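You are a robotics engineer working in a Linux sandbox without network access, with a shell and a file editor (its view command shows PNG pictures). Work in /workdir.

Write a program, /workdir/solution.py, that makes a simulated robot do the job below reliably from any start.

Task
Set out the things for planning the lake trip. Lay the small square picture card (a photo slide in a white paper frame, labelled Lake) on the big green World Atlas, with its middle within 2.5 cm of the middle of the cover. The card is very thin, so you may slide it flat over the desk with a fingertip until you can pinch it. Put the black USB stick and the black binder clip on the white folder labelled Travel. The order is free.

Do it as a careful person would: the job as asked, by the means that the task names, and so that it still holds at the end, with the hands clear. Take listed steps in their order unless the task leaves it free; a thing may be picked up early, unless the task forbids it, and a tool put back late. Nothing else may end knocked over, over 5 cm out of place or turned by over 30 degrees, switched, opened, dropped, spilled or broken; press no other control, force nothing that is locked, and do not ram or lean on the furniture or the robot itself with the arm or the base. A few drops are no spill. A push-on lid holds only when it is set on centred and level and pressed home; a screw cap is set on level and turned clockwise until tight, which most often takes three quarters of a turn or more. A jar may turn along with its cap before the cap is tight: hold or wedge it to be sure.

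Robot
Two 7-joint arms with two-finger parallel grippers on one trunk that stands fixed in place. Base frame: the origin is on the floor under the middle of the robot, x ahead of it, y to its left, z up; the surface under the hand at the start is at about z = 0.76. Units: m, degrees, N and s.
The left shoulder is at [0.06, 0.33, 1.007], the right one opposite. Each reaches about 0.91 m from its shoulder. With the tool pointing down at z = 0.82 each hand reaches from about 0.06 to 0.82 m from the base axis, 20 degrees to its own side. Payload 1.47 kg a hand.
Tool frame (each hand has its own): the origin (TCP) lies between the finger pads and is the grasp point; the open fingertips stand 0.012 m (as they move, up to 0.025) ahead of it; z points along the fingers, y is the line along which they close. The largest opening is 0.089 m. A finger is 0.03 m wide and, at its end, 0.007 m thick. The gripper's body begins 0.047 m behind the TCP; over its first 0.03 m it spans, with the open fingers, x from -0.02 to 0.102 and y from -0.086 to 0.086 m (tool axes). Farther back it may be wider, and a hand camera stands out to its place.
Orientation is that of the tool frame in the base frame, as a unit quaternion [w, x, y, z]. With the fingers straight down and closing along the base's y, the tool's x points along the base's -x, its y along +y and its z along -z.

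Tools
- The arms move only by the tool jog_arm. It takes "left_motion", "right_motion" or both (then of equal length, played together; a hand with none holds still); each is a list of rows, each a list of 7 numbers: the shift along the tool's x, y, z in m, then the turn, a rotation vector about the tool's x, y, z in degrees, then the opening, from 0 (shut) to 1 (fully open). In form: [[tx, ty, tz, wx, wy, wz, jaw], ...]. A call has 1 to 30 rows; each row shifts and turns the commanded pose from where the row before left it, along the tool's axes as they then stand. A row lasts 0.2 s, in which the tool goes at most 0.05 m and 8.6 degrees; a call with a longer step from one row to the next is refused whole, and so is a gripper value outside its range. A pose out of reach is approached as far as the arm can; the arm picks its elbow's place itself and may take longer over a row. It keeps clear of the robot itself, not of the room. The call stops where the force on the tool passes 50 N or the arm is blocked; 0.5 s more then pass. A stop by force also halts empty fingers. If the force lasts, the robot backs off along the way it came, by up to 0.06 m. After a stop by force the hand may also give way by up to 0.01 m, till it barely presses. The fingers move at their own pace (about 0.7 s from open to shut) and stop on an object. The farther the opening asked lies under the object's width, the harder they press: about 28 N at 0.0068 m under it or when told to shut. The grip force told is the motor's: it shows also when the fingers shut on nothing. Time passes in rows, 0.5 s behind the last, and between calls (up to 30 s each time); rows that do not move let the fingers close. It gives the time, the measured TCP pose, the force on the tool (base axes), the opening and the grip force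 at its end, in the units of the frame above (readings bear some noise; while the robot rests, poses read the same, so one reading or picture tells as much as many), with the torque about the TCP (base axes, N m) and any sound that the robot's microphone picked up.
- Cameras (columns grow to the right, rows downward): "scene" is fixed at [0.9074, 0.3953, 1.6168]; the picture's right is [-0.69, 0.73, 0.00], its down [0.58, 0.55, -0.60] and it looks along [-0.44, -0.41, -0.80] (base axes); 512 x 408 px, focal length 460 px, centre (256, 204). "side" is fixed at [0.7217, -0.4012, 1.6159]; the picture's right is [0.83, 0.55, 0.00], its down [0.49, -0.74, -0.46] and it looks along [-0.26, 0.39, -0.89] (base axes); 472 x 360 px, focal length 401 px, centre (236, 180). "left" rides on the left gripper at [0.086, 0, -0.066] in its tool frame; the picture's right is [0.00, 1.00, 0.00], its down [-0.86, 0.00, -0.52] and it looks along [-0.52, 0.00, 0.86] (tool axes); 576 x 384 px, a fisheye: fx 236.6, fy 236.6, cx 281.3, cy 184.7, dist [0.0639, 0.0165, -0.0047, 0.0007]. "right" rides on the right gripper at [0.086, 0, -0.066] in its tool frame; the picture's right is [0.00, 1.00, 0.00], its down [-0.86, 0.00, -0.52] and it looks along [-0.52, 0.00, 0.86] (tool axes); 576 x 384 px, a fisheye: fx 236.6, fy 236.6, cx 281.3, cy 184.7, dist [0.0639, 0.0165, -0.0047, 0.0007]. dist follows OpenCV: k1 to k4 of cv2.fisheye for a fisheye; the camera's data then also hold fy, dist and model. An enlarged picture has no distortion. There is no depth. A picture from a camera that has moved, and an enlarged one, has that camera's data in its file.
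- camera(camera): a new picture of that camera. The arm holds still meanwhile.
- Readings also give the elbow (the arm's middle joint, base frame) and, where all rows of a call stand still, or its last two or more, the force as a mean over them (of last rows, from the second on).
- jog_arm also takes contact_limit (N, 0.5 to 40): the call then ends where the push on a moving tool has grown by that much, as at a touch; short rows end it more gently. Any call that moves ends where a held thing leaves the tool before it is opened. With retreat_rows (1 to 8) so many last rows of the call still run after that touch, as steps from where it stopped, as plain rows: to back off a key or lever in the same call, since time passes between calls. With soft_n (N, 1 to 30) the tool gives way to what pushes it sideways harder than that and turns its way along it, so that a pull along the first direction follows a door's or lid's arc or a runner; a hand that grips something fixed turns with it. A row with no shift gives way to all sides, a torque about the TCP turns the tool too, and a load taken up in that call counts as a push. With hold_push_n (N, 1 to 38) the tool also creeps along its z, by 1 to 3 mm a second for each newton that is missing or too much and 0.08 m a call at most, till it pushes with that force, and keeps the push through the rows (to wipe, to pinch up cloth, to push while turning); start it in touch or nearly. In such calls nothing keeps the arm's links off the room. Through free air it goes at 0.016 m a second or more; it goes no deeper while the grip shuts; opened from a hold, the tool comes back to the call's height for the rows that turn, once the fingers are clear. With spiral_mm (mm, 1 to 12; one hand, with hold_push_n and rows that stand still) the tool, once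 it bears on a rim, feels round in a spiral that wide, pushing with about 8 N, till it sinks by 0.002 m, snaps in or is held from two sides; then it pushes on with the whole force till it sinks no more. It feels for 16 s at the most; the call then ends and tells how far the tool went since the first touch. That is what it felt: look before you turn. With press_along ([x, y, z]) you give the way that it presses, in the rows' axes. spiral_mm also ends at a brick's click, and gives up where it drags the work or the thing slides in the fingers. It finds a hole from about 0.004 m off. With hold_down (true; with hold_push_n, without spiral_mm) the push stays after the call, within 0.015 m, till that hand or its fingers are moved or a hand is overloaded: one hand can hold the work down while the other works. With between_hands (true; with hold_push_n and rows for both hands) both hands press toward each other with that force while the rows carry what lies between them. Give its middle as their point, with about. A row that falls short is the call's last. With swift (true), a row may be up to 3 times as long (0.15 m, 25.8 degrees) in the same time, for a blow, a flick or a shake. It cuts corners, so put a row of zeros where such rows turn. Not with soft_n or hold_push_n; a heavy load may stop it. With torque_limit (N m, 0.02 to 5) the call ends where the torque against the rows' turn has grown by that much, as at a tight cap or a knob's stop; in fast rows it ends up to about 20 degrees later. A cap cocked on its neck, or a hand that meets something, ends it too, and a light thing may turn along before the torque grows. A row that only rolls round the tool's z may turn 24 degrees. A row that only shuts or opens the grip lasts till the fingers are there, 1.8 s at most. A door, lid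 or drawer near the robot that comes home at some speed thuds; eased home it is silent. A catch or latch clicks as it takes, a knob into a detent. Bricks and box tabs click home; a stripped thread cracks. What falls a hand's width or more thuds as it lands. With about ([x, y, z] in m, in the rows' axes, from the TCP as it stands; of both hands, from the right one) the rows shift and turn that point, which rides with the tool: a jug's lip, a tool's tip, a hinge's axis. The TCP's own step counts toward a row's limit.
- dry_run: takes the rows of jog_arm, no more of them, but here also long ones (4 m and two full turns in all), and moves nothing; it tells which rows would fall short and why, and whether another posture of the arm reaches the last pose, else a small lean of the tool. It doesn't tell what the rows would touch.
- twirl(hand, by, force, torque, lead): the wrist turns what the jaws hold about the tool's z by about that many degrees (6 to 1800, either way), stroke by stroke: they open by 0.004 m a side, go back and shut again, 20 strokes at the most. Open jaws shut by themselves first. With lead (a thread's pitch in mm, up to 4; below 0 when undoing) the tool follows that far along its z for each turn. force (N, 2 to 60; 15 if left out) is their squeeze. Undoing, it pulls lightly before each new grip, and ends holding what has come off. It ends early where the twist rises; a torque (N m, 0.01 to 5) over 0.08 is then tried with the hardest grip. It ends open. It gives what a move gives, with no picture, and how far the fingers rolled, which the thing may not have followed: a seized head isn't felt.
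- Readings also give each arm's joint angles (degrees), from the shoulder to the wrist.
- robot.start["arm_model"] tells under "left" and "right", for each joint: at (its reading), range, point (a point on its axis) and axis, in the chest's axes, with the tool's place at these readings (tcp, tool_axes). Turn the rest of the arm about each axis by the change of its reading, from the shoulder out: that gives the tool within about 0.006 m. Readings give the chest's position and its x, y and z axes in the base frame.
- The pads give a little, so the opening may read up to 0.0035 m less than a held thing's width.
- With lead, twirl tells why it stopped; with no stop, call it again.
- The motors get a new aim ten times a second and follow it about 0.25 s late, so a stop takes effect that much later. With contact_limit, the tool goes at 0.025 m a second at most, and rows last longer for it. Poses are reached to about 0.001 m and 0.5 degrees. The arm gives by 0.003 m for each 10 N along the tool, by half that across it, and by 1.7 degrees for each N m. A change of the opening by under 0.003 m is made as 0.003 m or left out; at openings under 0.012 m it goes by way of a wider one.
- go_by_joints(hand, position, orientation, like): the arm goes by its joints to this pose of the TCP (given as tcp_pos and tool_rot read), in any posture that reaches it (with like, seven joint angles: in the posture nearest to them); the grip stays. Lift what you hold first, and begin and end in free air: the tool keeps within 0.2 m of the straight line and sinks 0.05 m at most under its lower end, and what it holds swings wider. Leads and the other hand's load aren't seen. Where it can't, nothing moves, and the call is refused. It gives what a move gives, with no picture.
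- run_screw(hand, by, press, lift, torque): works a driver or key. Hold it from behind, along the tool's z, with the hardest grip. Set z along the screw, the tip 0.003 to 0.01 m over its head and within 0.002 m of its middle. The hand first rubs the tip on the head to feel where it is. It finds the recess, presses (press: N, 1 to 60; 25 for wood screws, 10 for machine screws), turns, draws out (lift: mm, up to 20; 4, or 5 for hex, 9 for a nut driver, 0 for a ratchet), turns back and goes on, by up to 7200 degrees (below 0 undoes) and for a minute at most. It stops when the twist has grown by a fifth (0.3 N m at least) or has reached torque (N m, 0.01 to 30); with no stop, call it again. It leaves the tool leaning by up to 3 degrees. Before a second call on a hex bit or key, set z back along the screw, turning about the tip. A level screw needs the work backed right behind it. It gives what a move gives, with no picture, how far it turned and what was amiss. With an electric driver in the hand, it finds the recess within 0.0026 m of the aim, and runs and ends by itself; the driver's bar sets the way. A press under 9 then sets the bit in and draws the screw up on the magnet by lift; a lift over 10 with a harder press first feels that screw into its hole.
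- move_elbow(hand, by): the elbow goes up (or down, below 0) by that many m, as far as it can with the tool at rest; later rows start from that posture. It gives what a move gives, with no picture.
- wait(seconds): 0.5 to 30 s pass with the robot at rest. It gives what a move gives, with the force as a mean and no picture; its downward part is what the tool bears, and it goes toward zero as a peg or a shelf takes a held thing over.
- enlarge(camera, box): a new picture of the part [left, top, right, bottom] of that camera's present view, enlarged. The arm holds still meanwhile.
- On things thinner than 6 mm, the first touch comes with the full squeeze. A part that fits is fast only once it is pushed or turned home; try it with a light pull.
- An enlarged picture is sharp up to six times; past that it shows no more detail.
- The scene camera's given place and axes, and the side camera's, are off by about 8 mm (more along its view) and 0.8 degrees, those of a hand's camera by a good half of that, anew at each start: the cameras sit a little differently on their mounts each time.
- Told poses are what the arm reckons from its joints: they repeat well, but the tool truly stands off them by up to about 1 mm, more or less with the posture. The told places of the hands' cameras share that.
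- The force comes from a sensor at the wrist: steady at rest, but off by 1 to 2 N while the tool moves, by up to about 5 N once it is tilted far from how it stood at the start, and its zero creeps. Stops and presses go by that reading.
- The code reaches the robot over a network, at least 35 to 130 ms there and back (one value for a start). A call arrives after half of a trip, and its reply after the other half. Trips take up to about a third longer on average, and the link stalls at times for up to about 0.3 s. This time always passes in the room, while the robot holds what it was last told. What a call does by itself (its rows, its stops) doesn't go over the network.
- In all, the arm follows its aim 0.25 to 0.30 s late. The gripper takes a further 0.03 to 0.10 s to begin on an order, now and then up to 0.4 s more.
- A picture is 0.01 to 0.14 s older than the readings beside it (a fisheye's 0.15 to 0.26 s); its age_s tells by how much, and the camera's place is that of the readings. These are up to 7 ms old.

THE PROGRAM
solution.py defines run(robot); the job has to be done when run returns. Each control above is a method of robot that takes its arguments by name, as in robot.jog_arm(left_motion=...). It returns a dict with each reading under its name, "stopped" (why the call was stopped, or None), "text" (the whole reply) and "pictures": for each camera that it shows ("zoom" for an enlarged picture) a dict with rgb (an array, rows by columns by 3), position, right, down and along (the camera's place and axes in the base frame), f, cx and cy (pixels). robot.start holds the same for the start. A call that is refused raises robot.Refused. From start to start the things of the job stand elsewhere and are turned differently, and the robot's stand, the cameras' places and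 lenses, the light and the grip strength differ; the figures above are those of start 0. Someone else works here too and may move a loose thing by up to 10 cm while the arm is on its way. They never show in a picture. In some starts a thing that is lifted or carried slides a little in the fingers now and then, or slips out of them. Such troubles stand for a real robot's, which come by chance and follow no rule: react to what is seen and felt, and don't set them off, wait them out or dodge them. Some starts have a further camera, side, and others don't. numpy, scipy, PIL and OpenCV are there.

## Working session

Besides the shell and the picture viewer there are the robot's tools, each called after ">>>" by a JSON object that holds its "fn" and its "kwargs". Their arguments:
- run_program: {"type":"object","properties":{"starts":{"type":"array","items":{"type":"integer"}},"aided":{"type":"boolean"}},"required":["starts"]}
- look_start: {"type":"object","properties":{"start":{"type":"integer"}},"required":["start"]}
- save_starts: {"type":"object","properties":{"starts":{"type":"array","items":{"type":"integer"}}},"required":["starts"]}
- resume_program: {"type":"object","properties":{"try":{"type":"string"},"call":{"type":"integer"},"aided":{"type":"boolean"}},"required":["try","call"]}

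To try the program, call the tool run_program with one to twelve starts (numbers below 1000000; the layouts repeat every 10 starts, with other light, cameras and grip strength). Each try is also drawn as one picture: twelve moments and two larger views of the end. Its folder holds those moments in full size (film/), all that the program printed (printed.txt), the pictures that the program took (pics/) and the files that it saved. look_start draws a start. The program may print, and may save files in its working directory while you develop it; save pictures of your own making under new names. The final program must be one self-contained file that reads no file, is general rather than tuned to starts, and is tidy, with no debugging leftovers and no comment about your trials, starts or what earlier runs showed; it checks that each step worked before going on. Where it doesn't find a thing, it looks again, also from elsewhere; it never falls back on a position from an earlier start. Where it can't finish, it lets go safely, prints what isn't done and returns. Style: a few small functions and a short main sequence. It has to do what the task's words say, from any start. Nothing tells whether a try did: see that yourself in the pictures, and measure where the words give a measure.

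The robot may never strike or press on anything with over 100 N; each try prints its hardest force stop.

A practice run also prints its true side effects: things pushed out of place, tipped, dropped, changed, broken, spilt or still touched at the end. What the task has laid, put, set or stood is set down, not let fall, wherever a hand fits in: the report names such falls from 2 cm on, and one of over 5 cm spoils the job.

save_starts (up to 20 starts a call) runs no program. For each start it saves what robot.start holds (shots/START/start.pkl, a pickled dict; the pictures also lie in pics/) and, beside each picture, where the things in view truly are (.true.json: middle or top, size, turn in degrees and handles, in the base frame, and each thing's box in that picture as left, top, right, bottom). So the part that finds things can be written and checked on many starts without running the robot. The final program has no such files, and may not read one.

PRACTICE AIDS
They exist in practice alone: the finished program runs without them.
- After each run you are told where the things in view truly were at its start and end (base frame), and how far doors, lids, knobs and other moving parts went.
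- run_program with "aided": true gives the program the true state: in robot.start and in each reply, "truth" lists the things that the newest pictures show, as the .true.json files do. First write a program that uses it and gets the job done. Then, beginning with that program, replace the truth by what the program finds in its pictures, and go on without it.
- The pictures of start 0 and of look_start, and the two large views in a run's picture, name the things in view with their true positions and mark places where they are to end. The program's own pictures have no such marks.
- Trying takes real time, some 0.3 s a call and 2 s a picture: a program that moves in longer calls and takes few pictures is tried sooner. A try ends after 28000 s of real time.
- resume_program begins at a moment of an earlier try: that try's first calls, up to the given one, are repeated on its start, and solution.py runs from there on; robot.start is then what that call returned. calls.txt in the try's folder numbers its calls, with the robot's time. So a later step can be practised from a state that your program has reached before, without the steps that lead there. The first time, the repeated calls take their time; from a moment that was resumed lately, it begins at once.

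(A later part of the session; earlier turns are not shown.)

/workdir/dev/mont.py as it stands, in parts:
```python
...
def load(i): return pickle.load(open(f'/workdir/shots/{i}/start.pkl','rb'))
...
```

```bash
cd /workdir; cat > dev/lib.py <<'E'
import numpy as np, cv2, pickle
from scipy.spatial.transform import Rotation as Rot
np.set_printoptions(precision=4,suppress=True,linewidth=170)
def down(yaw=0):
    return Rot.from_euler('z',yaw,degrees=True).as_matrix()@np.diag([-1.,1,-1])
def side(az,pitch,cam=1):
    a,b=np.radians([az,pitch]); z=np.array([np.cos(a)*np.cos(b),np.sin(a)*np.cos(b),-np.sin(b)])
    x=cam*np.array([np.sin(a),-np.cos(a),0]); return np.c_[x,np.cross(z,x),z]
def quat(R):
    q=Rot.from_matrix(R).as_quat(); return [float(q[3])]+[float(v) for v in q[:3]]
class W:
    def __init__(s,robot): s.robot=robot; s.r=dict(robot.start); s.n=0
    def call(s,name,**k):
        r=getattr(s.robot,name)(**k); s.r.update(r); return r
    def truth(s,name): return [t for t in s.r['truth'] if t['name']==name]
    def shot(s,cam,tag,box=None):
        r=s.call('camera',camera=cam) if box is None else s.call('enlarge',camera=cam,box=box)
        d=dict(s.r); d['pictures']=r['pictures']
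        pickle.dump(d,open(f'{tag}.pkl','wb')); return r
class Arm:
    def __init__(s,w,hand): s.w=w; s.hand=hand; s.jaw=min(1,w.r[hand+'_gripper_width']/0.0888)
    def get(s,k): return np.array(s.w.r[s.hand+'_'+k])
    @property
    def p(s): return s.get('tcp_pos')
    @property
    def R(s):
        q=s.get('tool_rot'); return Rot.from_quat(np.r_[q[1:],q[0]]).as_matrix()
    def rows(s,p,R,step,turn=8):
        p0,R0=s.p,s.R; rv=Rot.from_matrix(R0.T@R).as_rotvec()
        n=int(max(1,np.ceil(np.linalg.norm(p-p0)/step),np.ceil(np.degrees(np.linalg.norm(rv))/turn)))
        return [[*map(float,(R0@Rot.from_rotvec(rv*i/n).as_matrix()).T@(p-p0)/n),*map(float,np.degrees(rv/n)),s.jaw] for i in range(n)]
    def move(s,p=None,R=None,jaw=None,step=0.04,turn=8,tag='',**k):
        p=s.p if p is None else np.array(p,float); R=s.R if R is None else R
        if jaw is not None: s.jaw=jaw
        rows=s.rows(p,R,step,turn)
        for i in range(0,len(rows),30):
            r=s.w.call('jog_arm',**{s.hand+'_motion':rows[i:i+30]},**k)
            if r['stopped']: break
        s.say(tag,p,R,r); return r
    def say(s,tag,p,R,r):
        print(f"{tag} t={r['t']} {s.hand} p={s.p} err={(s.p-p)*1000} rot={np.degrees(Rot.from_matrix(s.R@R.T).magnitude()):.1f} F={s.get('ft_force')} w={s.get('gripper_width')} g={s.get('finger_force')} q={s.get('joint angles').round()} stop={r['stopped']}")
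    def grip(s,jaw,tag='grip'):
        s.jaw=jaw; p,R=s.p,s.R; r=s.w.call('jog_arm',**{s.hand+'_motion':[[0,0,0,0,0,0,jaw]]}); s.say(tag,p,R,r); return r
    def joints(s,p,R,like=None,tag='joints'):
        k={} if like is None else {'like':like}
        r=s.w.call('go_by_joints',hand=s.hand,position=[float(v) for v in p],orientation=quat(R),**k); s.say(tag,np.array(p),R,r); return r
E
cat > dev/e1.py <<'E'
def run(robot):
    w=W(robot); L=Arm(w,'left'); Rr=Arm(w,'right')
    c=w.truth('photo slide')[0]; b=w.truth('book')[0]; cp=np.array(c['centre']); bp=np.array(b['centre'])
    r=Rr.move([bp[0]+.2,bp[1]-.08,0.92],down(0),tag='look')
    print(r.keys(), r['pictures'].keys()); print(r['text'])
    w.shot('right','r1'); r=w.shot('right','r1z',[180,100,380,260]); print({k:(v if k!='rgb' else v.shape) for k,v in r['pictures']['zoom'].items()})
    Rr.move([0.4,-0.45,1.03],down(0),tag='park')
    L.move([cp[0]+.02,cp[1],0.87],down(0),jaw=0,tag='above')
    w.shot('left','l1')
    L.move([cp[0]+.008,cp[1],0.80],down(0),tag='near')
    r=L.move([cp[0]+.008,cp[1],0.765],down(0),contact_limit=3,step=0.004,tag='touch'); print(r['text'])
    w.shot('left','l2'); w.shot('scene','s2')
    edge=bp[0]-0.10
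    r=L.move([edge+0.02,bp[1]+0.25,L.p[2]],down(0),hold_push_n=4,step=0.01,tag='drag'); print(r['text'])
    w.shot('left','l3'); print(w.truth('photo slide'))
    L.move(L.p+[0.02,0,0.07],down(0),tag='up')
    w.shot('left','l4'); print(w.truth('photo slide'))
    L.move(L.p+[0,0,0.1],down(0),jaw=0.4,tag='up')
    L.joints([edge-0.03,bp[1]+0.28,0.92],side(-70,0),like=[25,45,-7,158,127,108,75])
    w.shot('scene','s5'); w.shot('side','d5')
E
cat dev/lib.py dev/e1.py > solution.py
```

```text
(no output)
```

>>> {"fn": "run_program", "kwargs": {"starts": [0], "aided": true}}

```text
start 0: the program ran to its end; ended at 21 s after 18 calls; force stops 0; side effects: none; picture: runs/002_start0/film.png
truly, at the start (base frame, m): photo slide middle [0.481, 0.04, 0.761], turned -89.0 degrees; book middle [0.47, -0.17, 0.777], turned -90.0 degrees; usb stick middle [0.66, -0.258, 0.764], turned -61.0 degrees; file folder middle [0.7, 0.252, 0.798], turned 58.0 degrees; binder clip middle [0.684, -0.181, 0.768], turned -128.0 degrees; stapled manual middle [0.575, -0.46, 0.763], turned -82.0 degrees; letter middle [0.56, -0.495, 0.787], its own corners [[0.423, -0.418, 0.79], [0.451, -0.605, 0.77], [0.697, -0.572, 0.789], [0.668, -0.385, 0.766]], 100% lying open; monitor middle [0.85, -0.265, 0.975], turned -88.0 degrees; lid middle [0.725, -0.02, 0.844], turned -90.0 degrees; monitor power key middle [0.811, -0.492, 0.863], slid to -0.0 (shut 0.0, open 0.003); lid middle [0.69, -0.08, 0.799], turned -90.0 degrees; stapled report middle [0.65, 0.27, 0.773], turned -70.0 degrees; keyboard middle [0.595, -0.575, 0.778], turned -52.0 degrees; file folder middle [0.66, 0.276, 0.781], turned 14.0 degrees; file folder middle [0.62, 0.3, 0.764], turned -30.0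 degrees; stapled report middle [0.69, 0.27, 0.79], turned -30.0 degrees
truly, at the end (base frame, m): photo slide middle [0.393, 0.074, 0.761], turned -86.0 degrees; book middle [0.47, -0.17, 0.777], turned -90.0 degrees; usb stick middle [0.66, -0.258, 0.764], turned -61.0 degrees; file folder middle [0.7, 0.252, 0.798], turned 58.0 degrees; binder clip middle [0.684, -0.181, 0.768], turned -128.0 degrees; letter middle [0.56, -0.495, 0.787], its own corners [[0.423, -0.418, 0.79], [0.451, -0.605, 0.77], [0.697, -0.572, 0.789], [0.668, -0.385, 0.766]], 100% lying open; stapled manual middle [0.575, -0.46, 0.763], turned -82.0 degrees; keyboard middle [0.595, -0.575, 0.778], turned -52.0 degrees; file folder middle [0.62, 0.3, 0.764], turned -30.0 degrees; stapled report middle [0.65, 0.27, 0.773], turned -70.0 degrees; keyboard enter key middle [0.636, -0.622, 0.786], slid to -0.0 (shut 0.0, open 0.003); file folder middle [0.66, 0.276, 0.781], turned 14.0 degrees; stapled report middle [0.69, 0.27, 0.79], turned -30.0 degrees; legal pad middle [0.52, -0.73, 0.763], turned 10.0 degrees; lid middle [0.725, -0.02, 0.844], turned -90.0 degrees; lid middle [0.69, -0.08, 0.799], turned -90.0 degrees
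truly, parts that move: monitor power key slides from 0 (shut) to 3 (open) mm: -0 at the start, -0 to -0 on the way, -0 at the end; keyboard tray slides from 0 (shut) to 280 (open) mm: 0 at the start, 0 to 0 on the way, 0 at the end; keyboard enter key slides from 0 (shut) to 3 (open) mm: -0 at the start, -0 to -0 on the way, -0 at the end
ft_ft_torque: [-0.03, 0.05, -0.01]
left_gripper_width: 0.0
left_finger_force: 22.0
left_joint angles: [21.9, 24.9, 12.6, 117.1, -8.4, 38.8, -140.4]
left_elbow: [0.2131, 0.256, 1.2509]
right_tcp_pos: [0.3989, -0.4487, 1.0293]
right_tool_rot: [0.0, 0.0, 1.0, 0.0]
right_ft_force: [0.0, -0.1, 0.2]
right_ft_torque: [0.02, -0.01, 0.0]
right_gripper_width: 0.0888
right_finger_force: 0.1
right_joint angles: [63.4, -56.8, -54.4, 125.6, -43.0, 94.4, -158.1]
right_elbow: [-0.0041, -0.5531, 1.1928]
left joints allow a turn about the tool's z of: [70.0, -360.0]
chest position: [0.0, 0.0, 1.0072]
chest axes: [[1.0, 0.0, 0.0], [0.0, 1.0, 0.0], [0.0, 0.0, 1.0]]
stopped in row 6 (left hand): the force on the tool changed by as much as was asked; the commanded pose now lies on the row's line, as far along as the tool got
drag t=12.7 left p=[0.3903 0.0795 0.7853] err=[ 0.3 -0.5 -0.4] rot=0.7 F=[2.  0.3 3.3] w=0.0 g=21.7 q=[  21.    9.   16.  141.   -5.   30. -139.] stop=None
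t: 12.7
left_tcp_pos: [0.3903, 0.0795, 0.7853]
left_tool_rot: [0.004, -0.003, 1.0, -0.003]
left_ft_force: [2.0, 0.3, 3.3]
left_ft_torque: [-0.02, 0.08, 0.0]
left_gripper_width: 0.0
left_finger_force: 21.7
left_joint angles: [20.7, 9.2, 16.0, 140.9, -5.2, 29.7, -138.7]
left_elbow: [0.145, 0.2821, 1.288]
right_tcp_pos: [0.3989, -0.4486, 1.0293]
right_tool_rot: [0.0, 0.0, 1.0, 0.0]
right_ft_force: [-0.1, -0.3, 0.2]
right_ft_torque: [0.04, -0.03, 0.0]
right_gripper_width: 0.0888
right_finger_force: 0.0
right_joint angles: [63.4, -56.8, -54.4, 125.6, -43.0, 94.4, -158.1]
right_elbow: [-0.0041, -0.5531, 1.1928]
left joints allow a turn about the tool's z of: [40.0, -320.0]
chest position: [0.0, 0.0, 1.0072]
chest axes: [[1.0, 0.0, 0.0], [0.0, 1.0, 0.0], [0.0, 0.0, 1.0]]
[{'name': 'photo slide', 'centre': [0.394, 0.074, 0.761], 'size': [0.05, 0.05, 0.001], 'yaw': -86.0, 'tilt': 0, 'foot_top_z': [0.76, 0.761]}]
up t=14.0 left p=[0.4089 0.0797 0.8534] err=[-1.4  0.2 -1.9] rot=0.3 F=[ 0.3  0.3 -0.8] w=0.0 g=21.7 q=[  19.    2.   17.  135.   -1.   43. -144.] stop=None
[{'name': 'photo slide', 'centre': [0.393, 0.074, 0.761], 'size': [0.05, 0.05, 0.001], 'yaw': -86.0, 'tilt': 0, 'foot_top_z': [0.76, 0.761]}]
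up t=15.2 left p=[0.4091 0.0792 0.9529] err=[ 0.2 -0.5 -0.5] rot=0.4 F=[ 0.2  0.2 -0.9] w=0.036 g=0.0 q=[  19.   -7.   16.  126.    2.   60. -146.] stop=None
joints t=20.9 left p=[0.3402 0.1104 0.9195] err=[ 0.2  0.4 -0.5] rot=0.2 F=[ 0.3  0.2 -0.3] w=0.036 g=0.1 q=[ -0.  -7.  -2. 172. 107.  85. 104.] stop=None
```

```bash
cd /workdir; ls -R runs/002_start0 | head -80; grep -v "^left_\|^right_\|^chest" runs/002_start0/printed.txt | head -30 | cut -c1-420; cat runs/002_start0/calls.txt | cut -c1-150
```

```text
runs/002_start0:
calls.txt
d5.pkl
film
film.png
l1.pkl
l2.pkl
l3.pkl
l4.pkl
pics
printed.txt
r1.pkl
r1z.pkl
s2.pkl
s5.pkl
solution.py

runs/002_start0/film:
00_0s.png
01_6s.png
02_6s.png
03_10s.png
04_10s.png
05_15s.png
06_15s.png
07_21s.png
08_21s.png
09_21s.png
10_21s.png
11_21s.png

runs/002_start0/pics:
000_left.json
000_left.png
000_right.json
000_right.png
000_scene.json
000_scene.png
000_side.json
000_side.png
002_right.json
002_right.png
003_zoom.json
003_zoom.png
007_left.json
007_left.png
010_left.json
010_left.png
011_scene.json
011_scene.png
013_left.json
013_left.png
015_left.json
015_left.png
020_scene.json
020_scene.png
021_side.json
021_side.png
look t=2.2 right p=[ 0.6705 -0.2508  0.9211] err=[ 0.5 -0.8  1.1] rot=0.0 F=[ 0.1 -0.3  0. ] w=0.0888 g=0.0 q=[ 143.  -54. -107.   79.  -52.   83. -146.] stop=None
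dict_keys(['stopped', 'text', 't', 'left_tcp_pos', 'left_tool_rot', 'left_ft_force', 'left_ft_torque', 'left_gripper_width', 'left_finger_force', 'left_joint angles', 'left_elbow', 'right_tcp_pos', 'right_tool_rot', 'right_ft_force', 'right_ft_torque', 'right_gripper_width', 'right_finger_force', 'right_joint angles', 'right_elbow', "right joints allow a turn about the tool's z of", 'chest position', 'chest axes', 't
t: 2.2
right joints allow a turn about the tool's z of: [340.0, -30.0]
{'position': array([ 0.5838, -0.2505,  0.9873]), 'right': array([-0.0006,  1.    , -0.0016]), 'down': array([0.8564, 0.0013, 0.5164]), 'along': array([ 0.5164, -0.0011, -0.8564]), 'f': 625.5, 'cx': 291.9, 'cy': 302.2, 'age_s': 0.229, 'rgb': (576, 576, 3)}
park t=5.6 right p=[ 0.3987 -0.4486  1.0293] err=[-1.3  1.4 -0.7] rot=0.0 F=[-0.1 -0.1  0.4] w=0.0888 g=0.1 q=[  63.  -57.  -54.  126.  -43.   94. -158.] stop=None
above t=7.0 left p=[0.5008 0.0399 0.8699] err=[-0.2 -0.1 -0.1] rot=0.3 F=[-0.1  0.3 -0.5] w=0.0 g=21.9 q=[  21.   18.   13.  112.   -5.   52. -143.] stop=None
near t=8.1 left p=[0.4895 0.0401 0.7999] err=[ 0.5  0.1 -0.1] rot=0.2 F=[-0.2  0.3 -0.3] w=0.0 g=21.9 q=[  22.   23.   13.  117.   -8.   41. -141.] stop=None
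touch t=9.8 left p=[0.4896 0.0397 0.7857] err=[ 0.6 -0.3 20.7] rot=0.2 F=[0.3 0.3 0.1] w=0.0 g=22.0 q=[  22.   25.   13.  117.   -8.   39. -140.] stop=stopped in row 6 (left hand): the force on the tool changed by as much as was asked; the commanded pose now lies on the row's line, as far along as the tool got
t: 9.8
left joints allow a turn about the tool's z of: [70.0, -360.0]
stopped in row 6 (left hand): the force on the tool changed by as much as was asked; the commanded pose now lies on the row's line, as far along as the tool got
drag t=12.7 left p=[0.3903 0.0795 0.7853] err=[ 0.3 -0.5 -0.4] rot=0.7 F=[2.  0.3 3.3] w=0.0 g=21.7 q=[  21.    9.   16.  141.   -5.   30. -139.] stop=None
t: 12.7
left joints allow a turn about the tool's z of: [40.0, -320.0]
[{'name': 'photo slide', 'centre': [0.394, 0.074, 0.761], 'size': [0.05, 0.05, 0.001], 'yaw': -86.0, 'tilt': 0, 'foot_top_z': [0.76, 0.761]}]
up t=14.0 left p=[0.4089 0.0797 0.8534] err=[-1.4  0.2 -1.9] rot=0.3 F=[ 0.3  0.3 -0.8] w=0.0 g=21.7 q=[  19.    2.   17.  135.   -1.   43. -144.] stop=None
[{'name': 'photo slide', 'centre': [0.393, 0.074, 0.761], 'size': [0.05, 0.05, 0.001], 'yaw': -86.0, 'tilt': 0, 'foot_top_z': [0.76, 0.761]}]
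up t=15.2 left p=[0.4091 0.0792 0.9529] err=[ 0.2 -0.5 -0.5] rot=0.4 F=[ 0.2  0.2 -0.9] w=0.036 g=0.0 q=[  19.   -7.   16.  126.    2.   60. -146.] stop=None
joints t=20.9 left p=[0.3402 0.1104 0.9195] err=[ 0.2  0.4 -0.5] rot=0.2 F=[ 0.3  0.2 -0.3] w=0.036 g=0.1 q=[ -0.  -7.  -2. 172. 107.  85. 104.] stop=None
1 2.2 s jog_arm
2 2.3 s camera
3 2.3 s enlarge
4 5.6 s jog_arm
5 7.0 s jog_arm
6 7.0 s camera
7 8.1 s jog_arm
8 9.8 s jog_arm
9 9.8 s camera
10 9.9 s camera
11 12.7 s jog_arm
12 12.7 s camera
13 14.0 s jog_arm
14 14.0 s camera
15 15.2 s jog_arm
16 20.9 s go_by_joints
17 20.9 s camera
18 21.0 s camera
```

View /workdir/runs/002_start0/film.png

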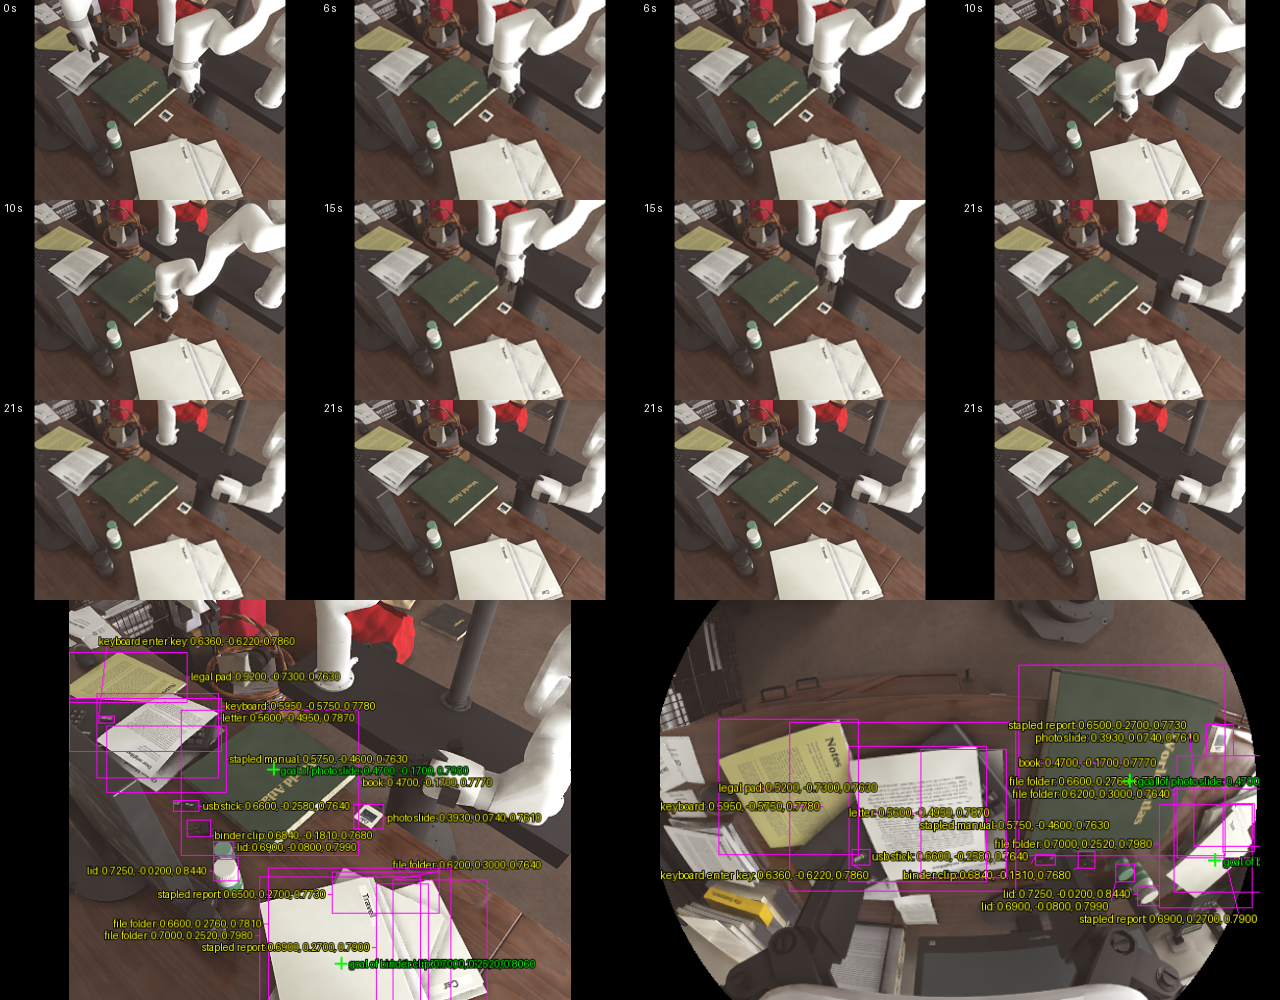

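```bash
cd /workdir; cat > dev/cat.py <<'E'
import sys,cv2,numpy as np
def tile(ims,cols):
    h=max(i.shape[0] for i in ims); w=max(i.shape[1] for i in ims)
    rows=-(-len(ims)//cols); M=np.zeros((h*rows,w*cols,3),np.uint8)
    for k,i in enumerate(ims):
        if i.ndim==2: i=cv2.cvtColor(i,cv2.COLOR_GRAY2BGR)
        M[k//cols*h:k//cols*h+i.shape[0],k%cols*w:k%cols*w+i.shape[1]]=i
    return M
if __name__=='__main__':
    cv2.imwrite('/workdir/dev/v.png',tile([cv2.imread(f) for f in sys.argv[2:]],int(sys.argv[1])))
E
cd runs/002_start0/pics; python3 ../../../dev/cat.py 3 002_right.png 003_zoom.png 007_left.png 010_left.png 013_left.png 015_left.png
```

```text
(no output)
```

View /workdir/dev/v.png

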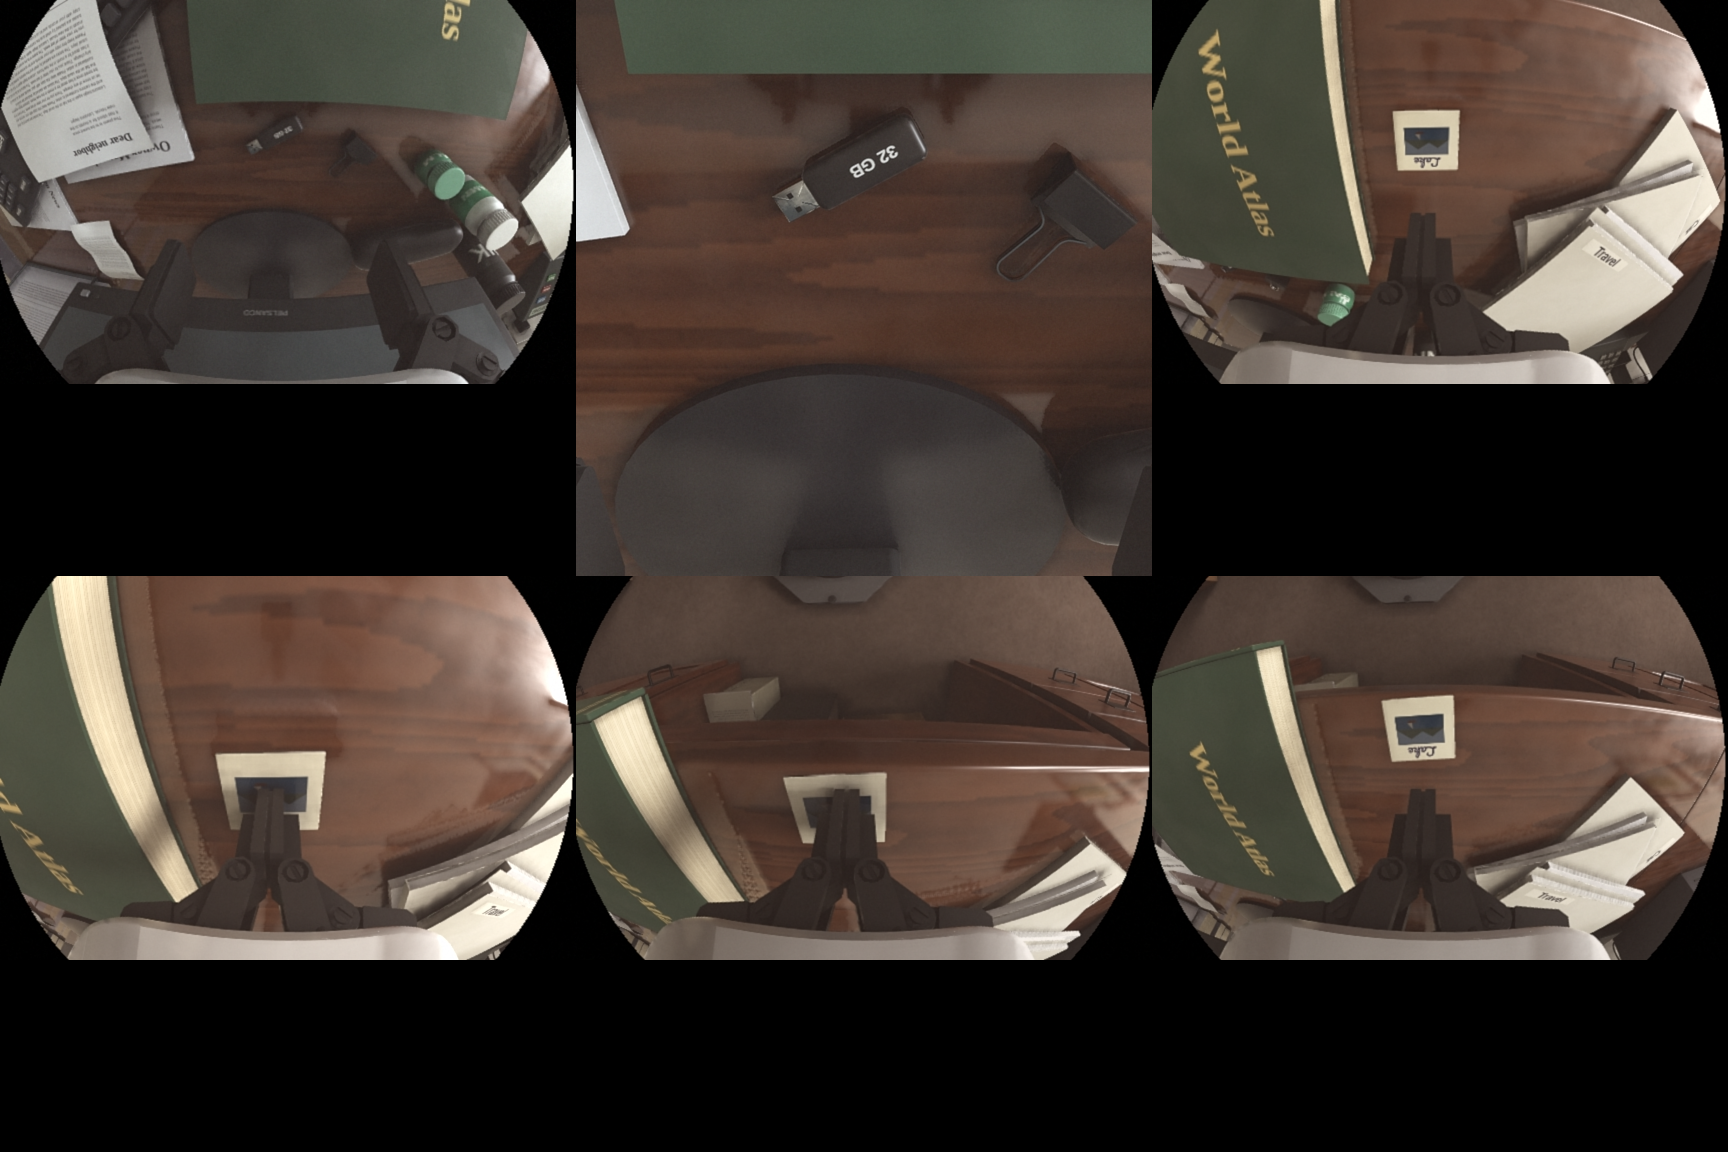

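```bash
cd /workdir; cat >> dev/lib.py <<'E'
def zoom_on(w,cam,P,half,tag):
    c=w.robot.start['pictures'][cam]; d=np.array(P)-c['position']
    u=c['cx']+c['f']*(d@c['right'])/(d@c['along']); v=c['cy']+c['f']*(d@c['down'])/(d@c['along'])
    H,Wd=c['rgb'].shape[:2]; u=np.clip(u,half,Wd-half); v=np.clip(v,half,H-half)
    return w.shot(cam,tag,[int(u-half),int(v-half),int(u+half),int(v+half)])
E
cat > dev/e2.py <<'E'
def run(robot):
    w=W(robot); L=Arm(w,'left'); Rr=Arm(w,'right')
    c=w.truth('photo slide')[0]; b=w.truth('book')[0]; cp=np.array(c['centre']); bp=np.array(b['centre'])
    Rr.move([0.4,-0.45,1.03],down(0),tag='park')
    edge=bp[0]-0.10; y=bp[1]+0.27
    for jaw in(1,0.75,0.5,0.25,0):
        L.move([edge+.04,y+.03,0.80],down(0),jaw=jaw,tag='a'); L.grip(jaw)
        L.move([edge+.04,y+.03,0.765],down(0),contact_limit=3,step=0.003,tag='TIP')
    L.move([edge+.04,y+.03,0.81],down(0))
    for yaw in (0,90):
        L.move([edge-.035,y,0.81],down(yaw)); L.move([edge-.035,y,0.778],down(yaw),contact_limit=3,tag='lower')
        L.move([edge+.01,y,0.778],down(yaw),contact_limit=3,step=0.003,tag='EDGE')
        L.move([edge-.035,y,0.778],down(yaw)); L.move([edge-.035,y,0.81],down(yaw))
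    L.move([edge+.05,y+.03,0.83],down(0),jaw=0.45)
    zoom_on(w,'scene',L.p+[0,0,.03],45,'g1'); zoom_on(w,'side',L.p+[0,0,.03],45,'g2')
    L.move([cp[0]+.008,cp[1],0.80],down(0),jaw=0,tag='near')
    L.move([cp[0]+.008,cp[1],0.765],down(0),contact_limit=3,step=0.004,tag='touch')
    w.call('jog_arm',left_motion=[[0]*7]*4,hold_push_n=5)
    L.move([edge+0.012,y,L.p[2]],down(0),hold_push_n=5,step=0.008,tag='drag')
    L.move(L.p+[0.0,0,0.01],down(0),tag='up')
    L.move(L.p+[0.04,0,0.07],down(0),tag='up')
    w.shot('left','l4'); print(w.truth('photo slide'))
    L.move(L.p+[0,0,0.07],down(0),jaw=0.3,tag='up')
    L.joints([edge-0.03,bp[1]+0.30,0.92],side(-70,0),like=[25,45,-7,158,127,108,75])
    L.move([edge-.045,y+.06,0.84],side(-70,0),tag='down')
    L.move([edge-.045,y+.06,0.761],side(-70,0),tag='down',contact_limit=6)
    w.shot('left','l5'); zoom_on(w,'scene',L.p,80,'g3'); zoom_on(w,'side',L.p,80,'g4')
E
cat dev/lib.py dev/e2.py > solution.py
```

```text
(no output)
```

>>> {"fn": "run_program", "kwargs": {"starts": [0], "aided": true}}

```text
start 0: the program ran to its end; ended at 67 s after 44 calls; force stops 0; side effects: none; picture: runs/003_start0/film.png
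truly, at the start (base frame, m): photo slide middle [0.481, 0.04, 0.761], turned -89.0 degrees; book middle [0.47, -0.17, 0.777], turned -90.0 degrees; usb stick middle [0.66, -0.258, 0.764], turned -61.0 degrees; file folder middle [0.7, 0.252, 0.798], turned 58.0 degrees; binder clip middle [0.684, -0.181, 0.768], turned -128.0 degrees; stapled manual middle [0.575, -0.46, 0.763], turned -82.0 degrees; letter middle [0.56, -0.495, 0.787], its own corners [[0.423, -0.418, 0.79], [0.451, -0.605, 0.77], [0.697, -0.572, 0.789], [0.668, -0.385, 0.766]], 100% lying open; monitor middle [0.85, -0.265, 0.975], turned -88.0 degrees; lid middle [0.725, -0.02, 0.844], turned -90.0 degrees; monitor power key middle [0.811, -0.492, 0.863], slid to -0.0 (shut 0.0, open 0.003); lid middle [0.69, -0.08, 0.799], turned -90.0 degrees; stapled report middle [0.65, 0.27, 0.773], turned -70.0 degrees; keyboard middle [0.595, -0.575, 0.778], turned -52.0 degrees; file folder middle [0.66, 0.276, 0.781], turned 14.0 degrees; file folder middle [0.62, 0.3, 0.764], turned -30.0 degrees; stapled report middle [0.69, 0.27, 0.79], turned -30.0 degrees
truly, at the end (base frame, m): photo slide middle [0.373, 0.128, 0.761], turned -91.0 degrees; book middle [0.47, -0.17, 0.777], turned -90.0 degrees; usb stick middle [0.66, -0.258, 0.764], turned -61.0 degrees; file folder middle [0.7, 0.252, 0.798], turned 58.0 degrees; binder clip middle [0.684, -0.181, 0.768], turned -128.0 degrees; letter middle [0.56, -0.495, 0.787], its own corners [[0.423, -0.418, 0.79], [0.451, -0.605, 0.77], [0.697, -0.572, 0.789], [0.668, -0.385, 0.766]], 100% lying open; stapled manual middle [0.575, -0.46, 0.763], turned -82.0 degrees; file folder middle [0.62, 0.3, 0.764], turned -30.0 degrees; keyboard middle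 [0.595, -0.575, 0.778], turned -52.0 degrees; stapled report middle [0.65, 0.27, 0.773], turned -70.0 degrees; file folder middle [0.66, 0.276, 0.781], turned 14.0 degrees; keyboard enter key middle [0.636, -0.622, 0.786], slid to -0.0 (shut 0.0, open 0.003); stapled report middle [0.69, 0.27, 0.79], turned -30.0 degrees; wrist rest middle [0.47, -0.2, 0.683], turned -90.0 degrees; keyboard tray middle [0.562, -0.143, 0.663], slid to 0.0 (shut 0.0, open 0.28); legal pad middle [0.52, -0.73, 0.763], turned 10.0 degrees
truly, parts that move: monitor power key slides from 0 (shut) to 3 (open) mm: -0 at the start, -0 to -0 on the way, -0 at the end; keyboard enter key slides from 0 (shut) to 3 (open) mm: -0 at the start, -0 to -0 on the way, -0 at the end; keyboard print key slides from 0 (shut) to 3 (open) mm: -0 at the start, -0 to -0 on the way, -0 at the end; keyboard tray slides from 0 (shut) to 280 (open) mm: 0 at the start, 0 to 0 on the way, 0 at the end
3. 152.  -2.  26. -49.] stop=None
EDGE t=38.0 left p=[0.3586 0.1004 0.7781] err=[-21.4   0.4   0.1] rot=0.3 F=[-0.5  0.4  0. ] w=0.0 g=22.4 q=[ 15.   5.  22. 148.  -4.  27. -50.] stop=stopped in row 11 (left hand): the force on the tool changed by as much as was asked; the commanded pose now lies on the row's line, as far along as the tool got
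 t=38.8 left p=[0.3346 0.0997 0.7772] err=[-0.4 -0.3 -0.8] rot=0.5 F=[ 0.3  0.6 -0.2] w=0.0 g=22.6 q=[ 16.   2.  23. 152.  -2.  26. -48.] stop=None
 t=39.6 left p=[0.3348 0.1    0.8106] err=[-0.2  0.   0.6] rot=0.3 F=[ 0.3  0.3 -0.2] w=0.0 g=23.0 q=[ 17.  -5.  24. 151.   4.  33. -53.] stop=None
 t=42.6 left p=[0.4208 0.1306 0.83  ] err=[0.8 0.6 0. ] rot=0.5 F=[ 0.3  0.3 -0.2] w=0.0401 g=0.1 q=[  13.    2.   16.  139.   -1.   39. -150.] stop=None
near t=44.8 left p=[0.4884 0.0395 0.8002] err=[-0.6 -0.5  0.2] rot=0.4 F=[ 0.2  0.1 -0.3] w=0.0 g=22.9 q=[  18.   23.   16.  117.  -10.   41. -139.] stop=None
touch t=46.5 left p=[0.4886 0.0407 0.7843] err=[-0.4  0.7 19.3] rot=0.4 F=[0.2 0.2 0.6] w=0.0 g=22.8 q=[  19.   25.   16.  118.  -11.   38. -138.] stop=stopped in row 6 (left hand): the force on the tool changed by as much as was asked; the commanded pose now lies on the row's line, as far along as the tool got
drag t=51.7 left p=[0.3834 0.0991 0.7852] err=[ 1.4 -0.9  0.9] rot=0.3 F=[ 1.8 -1.   4.2] w=0.0 g=22.8 q=[  15.    7.   20.  144.   -5.   29. -141.] stop=None
up t=53.4 left p=[0.3817 0.0989 0.792 ] err=[-1.7 -0.2 -3.2] rot=0.4 F=[ 0.7  0.2 -0.2] w=0.0 g=22.1 q=[  15.    6.   20.  144.   -4.   31. -141.] stop=None
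up t=54.6 left p=[0.422  0.0995 0.8628] err=[0.3 0.6 0.8] rot=0.5 F=[ 0.4 -0.1 -0.3] w=0.0 g=22.9 q=[  13.    1.   20.  134.   -0.   45. -147.] stop=None
[{'name': 'photo slide', 'centre': [0.372, 0.128, 0.761], 'size': [0.05, 0.05, 0.001], 'yaw': -91.0, 'tilt': 0, 'foot_top_z': [0.76, 0.761]}]
up t=55.6 left p=[0.4221 0.101  0.9325] err=[ 0.1  1.5 -0.3] rot=0.4 F=[ 0.6  0.1 -0.5] w=0.0269 g=0.1 q=[  13.   -6.   19.  129.    2.   56. -150.] stop=None
joints t=61.4 left p=[0.3407 0.1302 0.9202] err=[0.7 0.2 0.2] rot=0.3 F=[ 0.3  0.3 -0.3] w=0.0269 g=0.1 q=[ -7.  -7.  -1. 172. 101.  87. 104.] stop=None
down t=62.6 left p=[0.3242 0.16   0.8396] err=[-0.8  0.  -0.4] rot=0.3 F=[ 0.5  0.  -0.3] w=0.0269 g=0.0 q=[ -9.  20.  -9. 165.  92.  93.  85.] stop=None
down t=66.3 left p=[0.3247 0.1602 0.7611] err=[-0.3  0.2  0.1] rot=0.3 F=[ 0.  -0.1 -0.8] w=0.0269 g=0.1 q=[-11.  43.  -6. 154.  93.  95.  73.] stop=None
```

```bash
cd /workdir; grep "TIP\|EDGE" runs/003_start0/printed.txt | cut -c1-130; cd runs/003_start0/pics; ls *.png; python3 ../../../dev/cat.py 3 *zoom.png $(ls *left.png | tail -2)
```

```text
TIP t=7.3 left p=[0.4102 0.1301 0.7722] err=[0.2 0.1 7.2] rot=0.0 F=[0.1 0.5 0. ] w=0.0888 g=0.1 q=[  18.   10.   11.  143.   -4. 
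TIP t=11.3 left p=[0.4095 0.13   0.7794] err=[-0.5  0.  14.4] rot=0.0 F=[ 0.1  0.3 -0.2] w=0.0667 g=0.0 q=[  17.    8.   12.  143.
TIP t=15.1 left p=[0.4103 0.13   0.7837] err=[ 0.3  0.  18.7] rot=0.0 F=[ 0.2  0.  -0.6] w=0.0439 g=0.0 q=[  17.    8.   12.  143.
TIP t=18.6 left p=[0.41   0.1301 0.785 ] err=[ 0.   0.1 20. ] rot=0.0 F=[ 0.3  0.2 -0.3] w=0.0221 g=0.0 q=[  17.    8.   12.  143.
TIP t=22.9 left p=[0.4095 0.1298 0.7843] err=[-0.5 -0.2 19.3] rot=0.1 F=[ 0.4 -0.1 -0.3] w=0.0 g=22.8 q=[  17.    8.   13.  143.  
EDGE t=28.8 left p=[0.3499 0.099  0.7779] err=[-30.1  -1.   -0.1] rot=0.1 F=[-0.5  0.1 -0.2] w=0.0 g=22.5 q=[  20.    4.   18.  15
EDGE t=38.0 left p=[0.3586 0.1004 0.7781] err=[-21.4   0.4   0.1] rot=0.3 F=[-0.5  0.4  0. ] w=0.0 g=22.4 q=[ 15.   5.  22. 148.  
000_left.png
000_right.png
000_scene.png
000_side.png
036_zoom.png
037_zoom.png
046_left.png
052_left.png
054_zoom.png
055_zoom.png
```

View /workdir/dev/v.png

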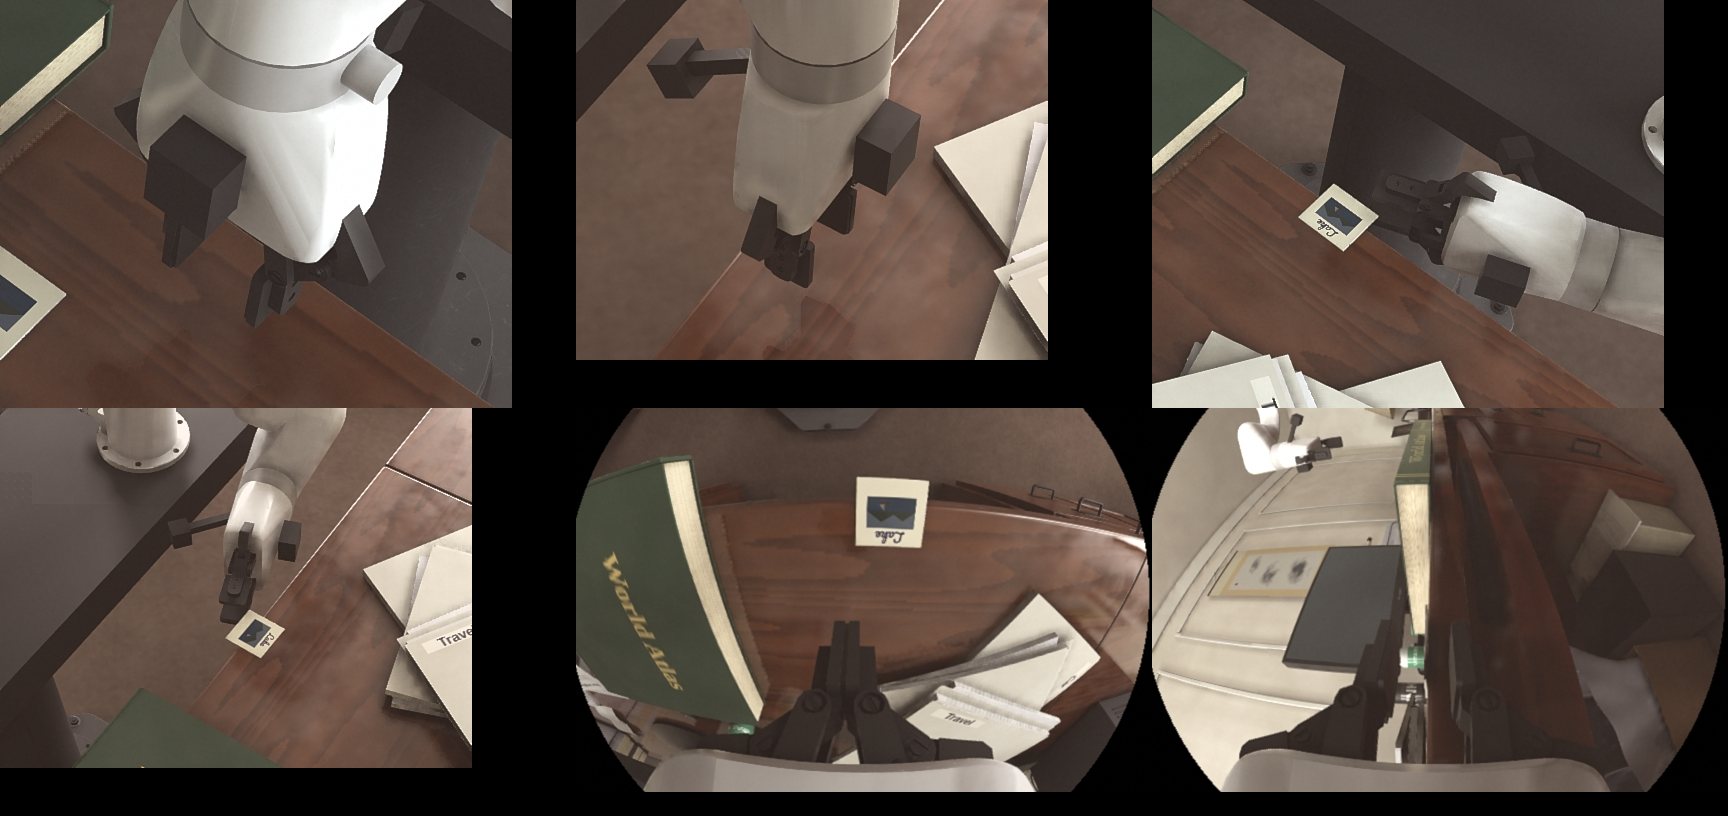

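```bash
cd /workdir; cat > dev/t1.py <<'E'
import pickle,numpy as np
from scipy.spatial.transform import Rotation as Rot
np.set_printoptions(precision=4,suppress=True,linewidth=170)
D={k:pickle.load(open(f'runs/003_start0/{k}.pkl','rb')) for k in('g1','g2','g3','g4')}
print([t for t in D['g1']['truth'] if t['name']=='photo slide'])
def ray(p,u,v):
    d=p['along']+p['right']*(u-p['cx'])/p['f']+p['down']*(v-p['cy'])/p['f']; return p['position'],d/np.linalg.norm(d)
def tri(a,b):
    A=sum(np.eye(3)-np.outer(d,d) for o,d in(a,b)); B=sum((np.eye(3)-np.outer(d,d))@o for o,d in(a,b)); return np.linalg.solve(A,B)
def tool(r,P):
    q=r['left_tool_rot'];R=Rot.from_quat(q[1:]+q[:1]).as_matrix(); return R.T@(P-r['left_tcp_pos'])
z=lambda k:D[k]['pictures']['zoom']
print('box',tool(D['g1'],tri(ray(z('g1'),195,175),ray(z('g2'),887-576,147))))
print('box',tool(D['g3'],tri(ray(z('g3'),1503-1152,281),ray(z('g4'),289,541-408))))
print('cam',tool(D['g3'],tri(ray(z('g3'),1518-1152,153),ray(z('g4'),180,533-408))))
print('card',tri(ray(z('g3'),1338-1152,217),ray(z('g4'),255,634-408)))
print(z('g1')['f'],z('g2')['f'])
E
python3 dev/t1.py
```

```text
[{'name': 'photo slide', 'centre': [0.481, 0.04, 0.761], 'size': [0.05, 0.05, 0.001], 'yaw': -89.0, 'tilt': 0, 'foot_top_z': [0.76, 0.761]}]
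box [-0.0467 -0.0051 -0.0971]
box [-0.0421  0.0055 -0.0934]
cam [ 0.0935  0.0027 -0.0743]
card [0.3756 0.1207 0.7565]
2087.1 1604.1
```

```bash
cd /workdir; sed -n 26,40p runs/003_start0/calls.txt
cat > dev/e3.py <<'E'
def run(robot):
    w=W(robot); L=Arm(w,'left'); Rr=Arm(w,'right')
    cp=np.array([0.481,0.04]); edge=0.37; y=0.10
    def T(t): w.shot('left',t); print(t,w.truth('photo slide'))
    L.move([cp[0]+.008,cp[1],0.80],down(0),jaw=0,tag='near'); T('a')
    L.move([cp[0]+.008,cp[1],0.765],down(0),contact_limit=3,step=0.004,tag='touch'); T('b')
    w.call('jog_arm',left_motion=[[0]*7]*4,hold_push_n=5); T('c')
    L.move([edge+0.012,y,L.p[2]],down(0),hold_push_n=5,step=0.008,tag='drag'); T('d')
    L.move(L.p+[0.0,0,0.01],down(0),tag='up'); T('e')
E
cat dev/lib.py dev/e3.py > solution.py
```

```text
26 38.8 s jog_arm
27 39.6 s jog_arm
28 42.6 s jog_arm
29 42.7 s enlarge
30 42.7 s enlarge
31 44.8 s jog_arm
32 46.5 s jog_arm
33 47.9 s jog_arm
34 51.7 s jog_arm
35 53.4 s jog_arm
36 54.6 s jog_arm
37 54.6 s camera
38 55.6 s jog_arm
39 61.4 s go_by_joints
40 62.6 s jog_arm
```

>>> {"fn": "resume_program", "kwargs": {"try": "003_start0", "call": 30, "aided": true}}

```text
start 0: the program ran to its end; ended at 52 s after 10 calls; force stops 0; side effects: none; picture: runs/004_start0/film.png
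truly, at the start (base frame, m): photo slide middle [0.481, 0.04, 0.761], turned -89.0 degrees; book middle [0.47, -0.17, 0.777], turned -90.0 degrees; usb stick middle [0.66, -0.258, 0.764], turned -61.0 degrees; file folder middle [0.7, 0.252, 0.798], turned 58.0 degrees; binder clip middle [0.684, -0.181, 0.768], turned -128.0 degrees; stapled manual middle [0.575, -0.46, 0.763], turned -82.0 degrees; letter middle [0.56, -0.495, 0.787], its own corners [[0.423, -0.418, 0.79], [0.451, -0.605, 0.77], [0.697, -0.572, 0.789], [0.668, -0.385, 0.766]], 100% lying open; monitor middle [0.85, -0.265, 0.975], turned -88.0 degrees; lid middle [0.725, -0.02, 0.844], turned -90.0 degrees; monitor power key middle [0.811, -0.492, 0.863], slid to -0.0 (shut 0.0, open 0.003); lid middle [0.69, -0.08, 0.799], turned -90.0 degrees; stapled report middle [0.65, 0.27, 0.773], turned -70.0 degrees; keyboard middle [0.595, -0.575, 0.778], turned -52.0 degrees; file folder middle [0.66, 0.276, 0.781], turned 14.0 degrees; file folder middle [0.62, 0.3, 0.764], turned -30.0 degrees; stapled report middle [0.69, 0.27, 0.79], turned -30.0 degrees
truly, at the end (base frame, m): photo slide middle [0.38, 0.129, 0.761], turned -92.0 degrees; book middle [0.47, -0.17, 0.777], turned -90.0 degrees; usb stick middle [0.66, -0.258, 0.764], turned -61.0 degrees; file folder middle [0.7, 0.252, 0.798], turned 58.0 degrees; binder clip middle [0.684, -0.181, 0.768], turned -128.0 degrees; letter middle [0.56, -0.495, 0.787], its own corners [[0.423, -0.418, 0.79], [0.451, -0.605, 0.77], [0.697, -0.572, 0.789], [0.668, -0.385, 0.766]], 100% lying open; file folder middle [0.62, 0.3, 0.764], turned -30.0 degrees; stapled report middle [0.65, 0.27, 0.773], turned -70.0 degrees; stapled manual middle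 [0.575, -0.46, 0.763], turned -82.0 degrees; file folder middle [0.66, 0.276, 0.781], turned 14.0 degrees; keyboard tray middle [0.562, -0.143, 0.663], slid to 0.0 (shut 0.0, open 0.28); keyboard middle [0.595, -0.575, 0.778], turned -52.0 degrees; stapled report middle [0.69, 0.27, 0.79], turned -30.0 degrees; lid middle [0.69, -0.08, 0.799], turned -90.0 degrees; balm jar middle [0.69, -0.08, 0.781], turned -90.0 degrees; vitamin bottle middle [0.725, -0.02, 0.804], turned -90.0 degrees
truly, parts that move: monitor power key slides from 0 (shut) to 3 (open) mm: -0 at the start, -0 to -0 on the way, -0 at the end; keyboard enter key slides from 0 (shut) to 3 (open) mm: -0 at the start, -0 to -0 on the way, -0 at the end; keyboard tray slides from 0 (shut) to 280 (open) mm: 0 at the start, 0 to 0 on the way, 0 at the end
near t=44.1 left p=[0.4886 0.0393 0.8   ] err=[-0.4 -0.7  0. ] rot=0.4 F=[0.3 0.1 0. ] w=0.0 g=22.9 q=[  19.   24.   16.  117.  -10.   41. -138.] stop=None
a [{'name': 'photo slide', 'centre': [0.445, 0.088, 0.761], 'size': [0.05, 0.05, 0.001], 'yaw': -89.0, 'tilt': 0, 'foot_top_z': [0.76, 0.761]}]
touch t=45.9 left p=[0.4886 0.039  0.7842] err=[-0.4 -1.  19.2] rot=0.2 F=[0.3 0.3 0.3] w=0.0 g=23.0 q=[  19.   25.   16.  117.  -11.   39. -138.] stop=stopped in row 6 (left hand): the force on the tool changed by as much as was asked; the commanded pose now lies on the row's line, as far along as the tool got
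b [{'name': 'photo slide', 'centre': [0.445, 0.088, 0.761], 'size': [0.05, 0.05, 0.001], 'yaw': -89.0, 'tilt': 0, 'foot_top_z': [0.76, 0.761]}]
c [{'name': 'photo slide', 'centre': [0.445, 0.088, 0.761], 'size': [0.05, 0.05, 0.001], 'yaw': -89.0, 'tilt': 0, 'foot_top_z': [0.76, 0.761]}]
drag t=51.3 left p=[0.3829 0.0997 0.7851] err=[ 0.9 -0.3  1. ] rot=0.4 F=[ 2.3 -0.7  4.7] w=0.0 g=22.9 q=[  15.    7.   20.  144.   -5.   29. -141.] stop=None
d [{'name': 'photo slide', 'centre': [0.38, 0.128, 0.761], 'size': [0.05, 0.05, 0.001], 'yaw': -92.0, 'tilt': 0, 'foot_top_z': [0.76, 0.761]}]
up t=52.1 left p=[0.3811 0.1016 0.7928] err=[-1.8  1.9 -2.3] rot=0.3 F=[ 0.4  0.4 -0.3] w=0.0 g=22.9 q=[  15.    5.   20.  144.   -4.   31. -142.] stop=None
e [{'name': 'photo slide', 'centre': [0.38, 0.129, 0.761], 'size': [0.05, 0.05, 0.001], 'yaw': -92.0, 'tilt': 0, 'foot_top_z': [0.76, 0.761]}]
```

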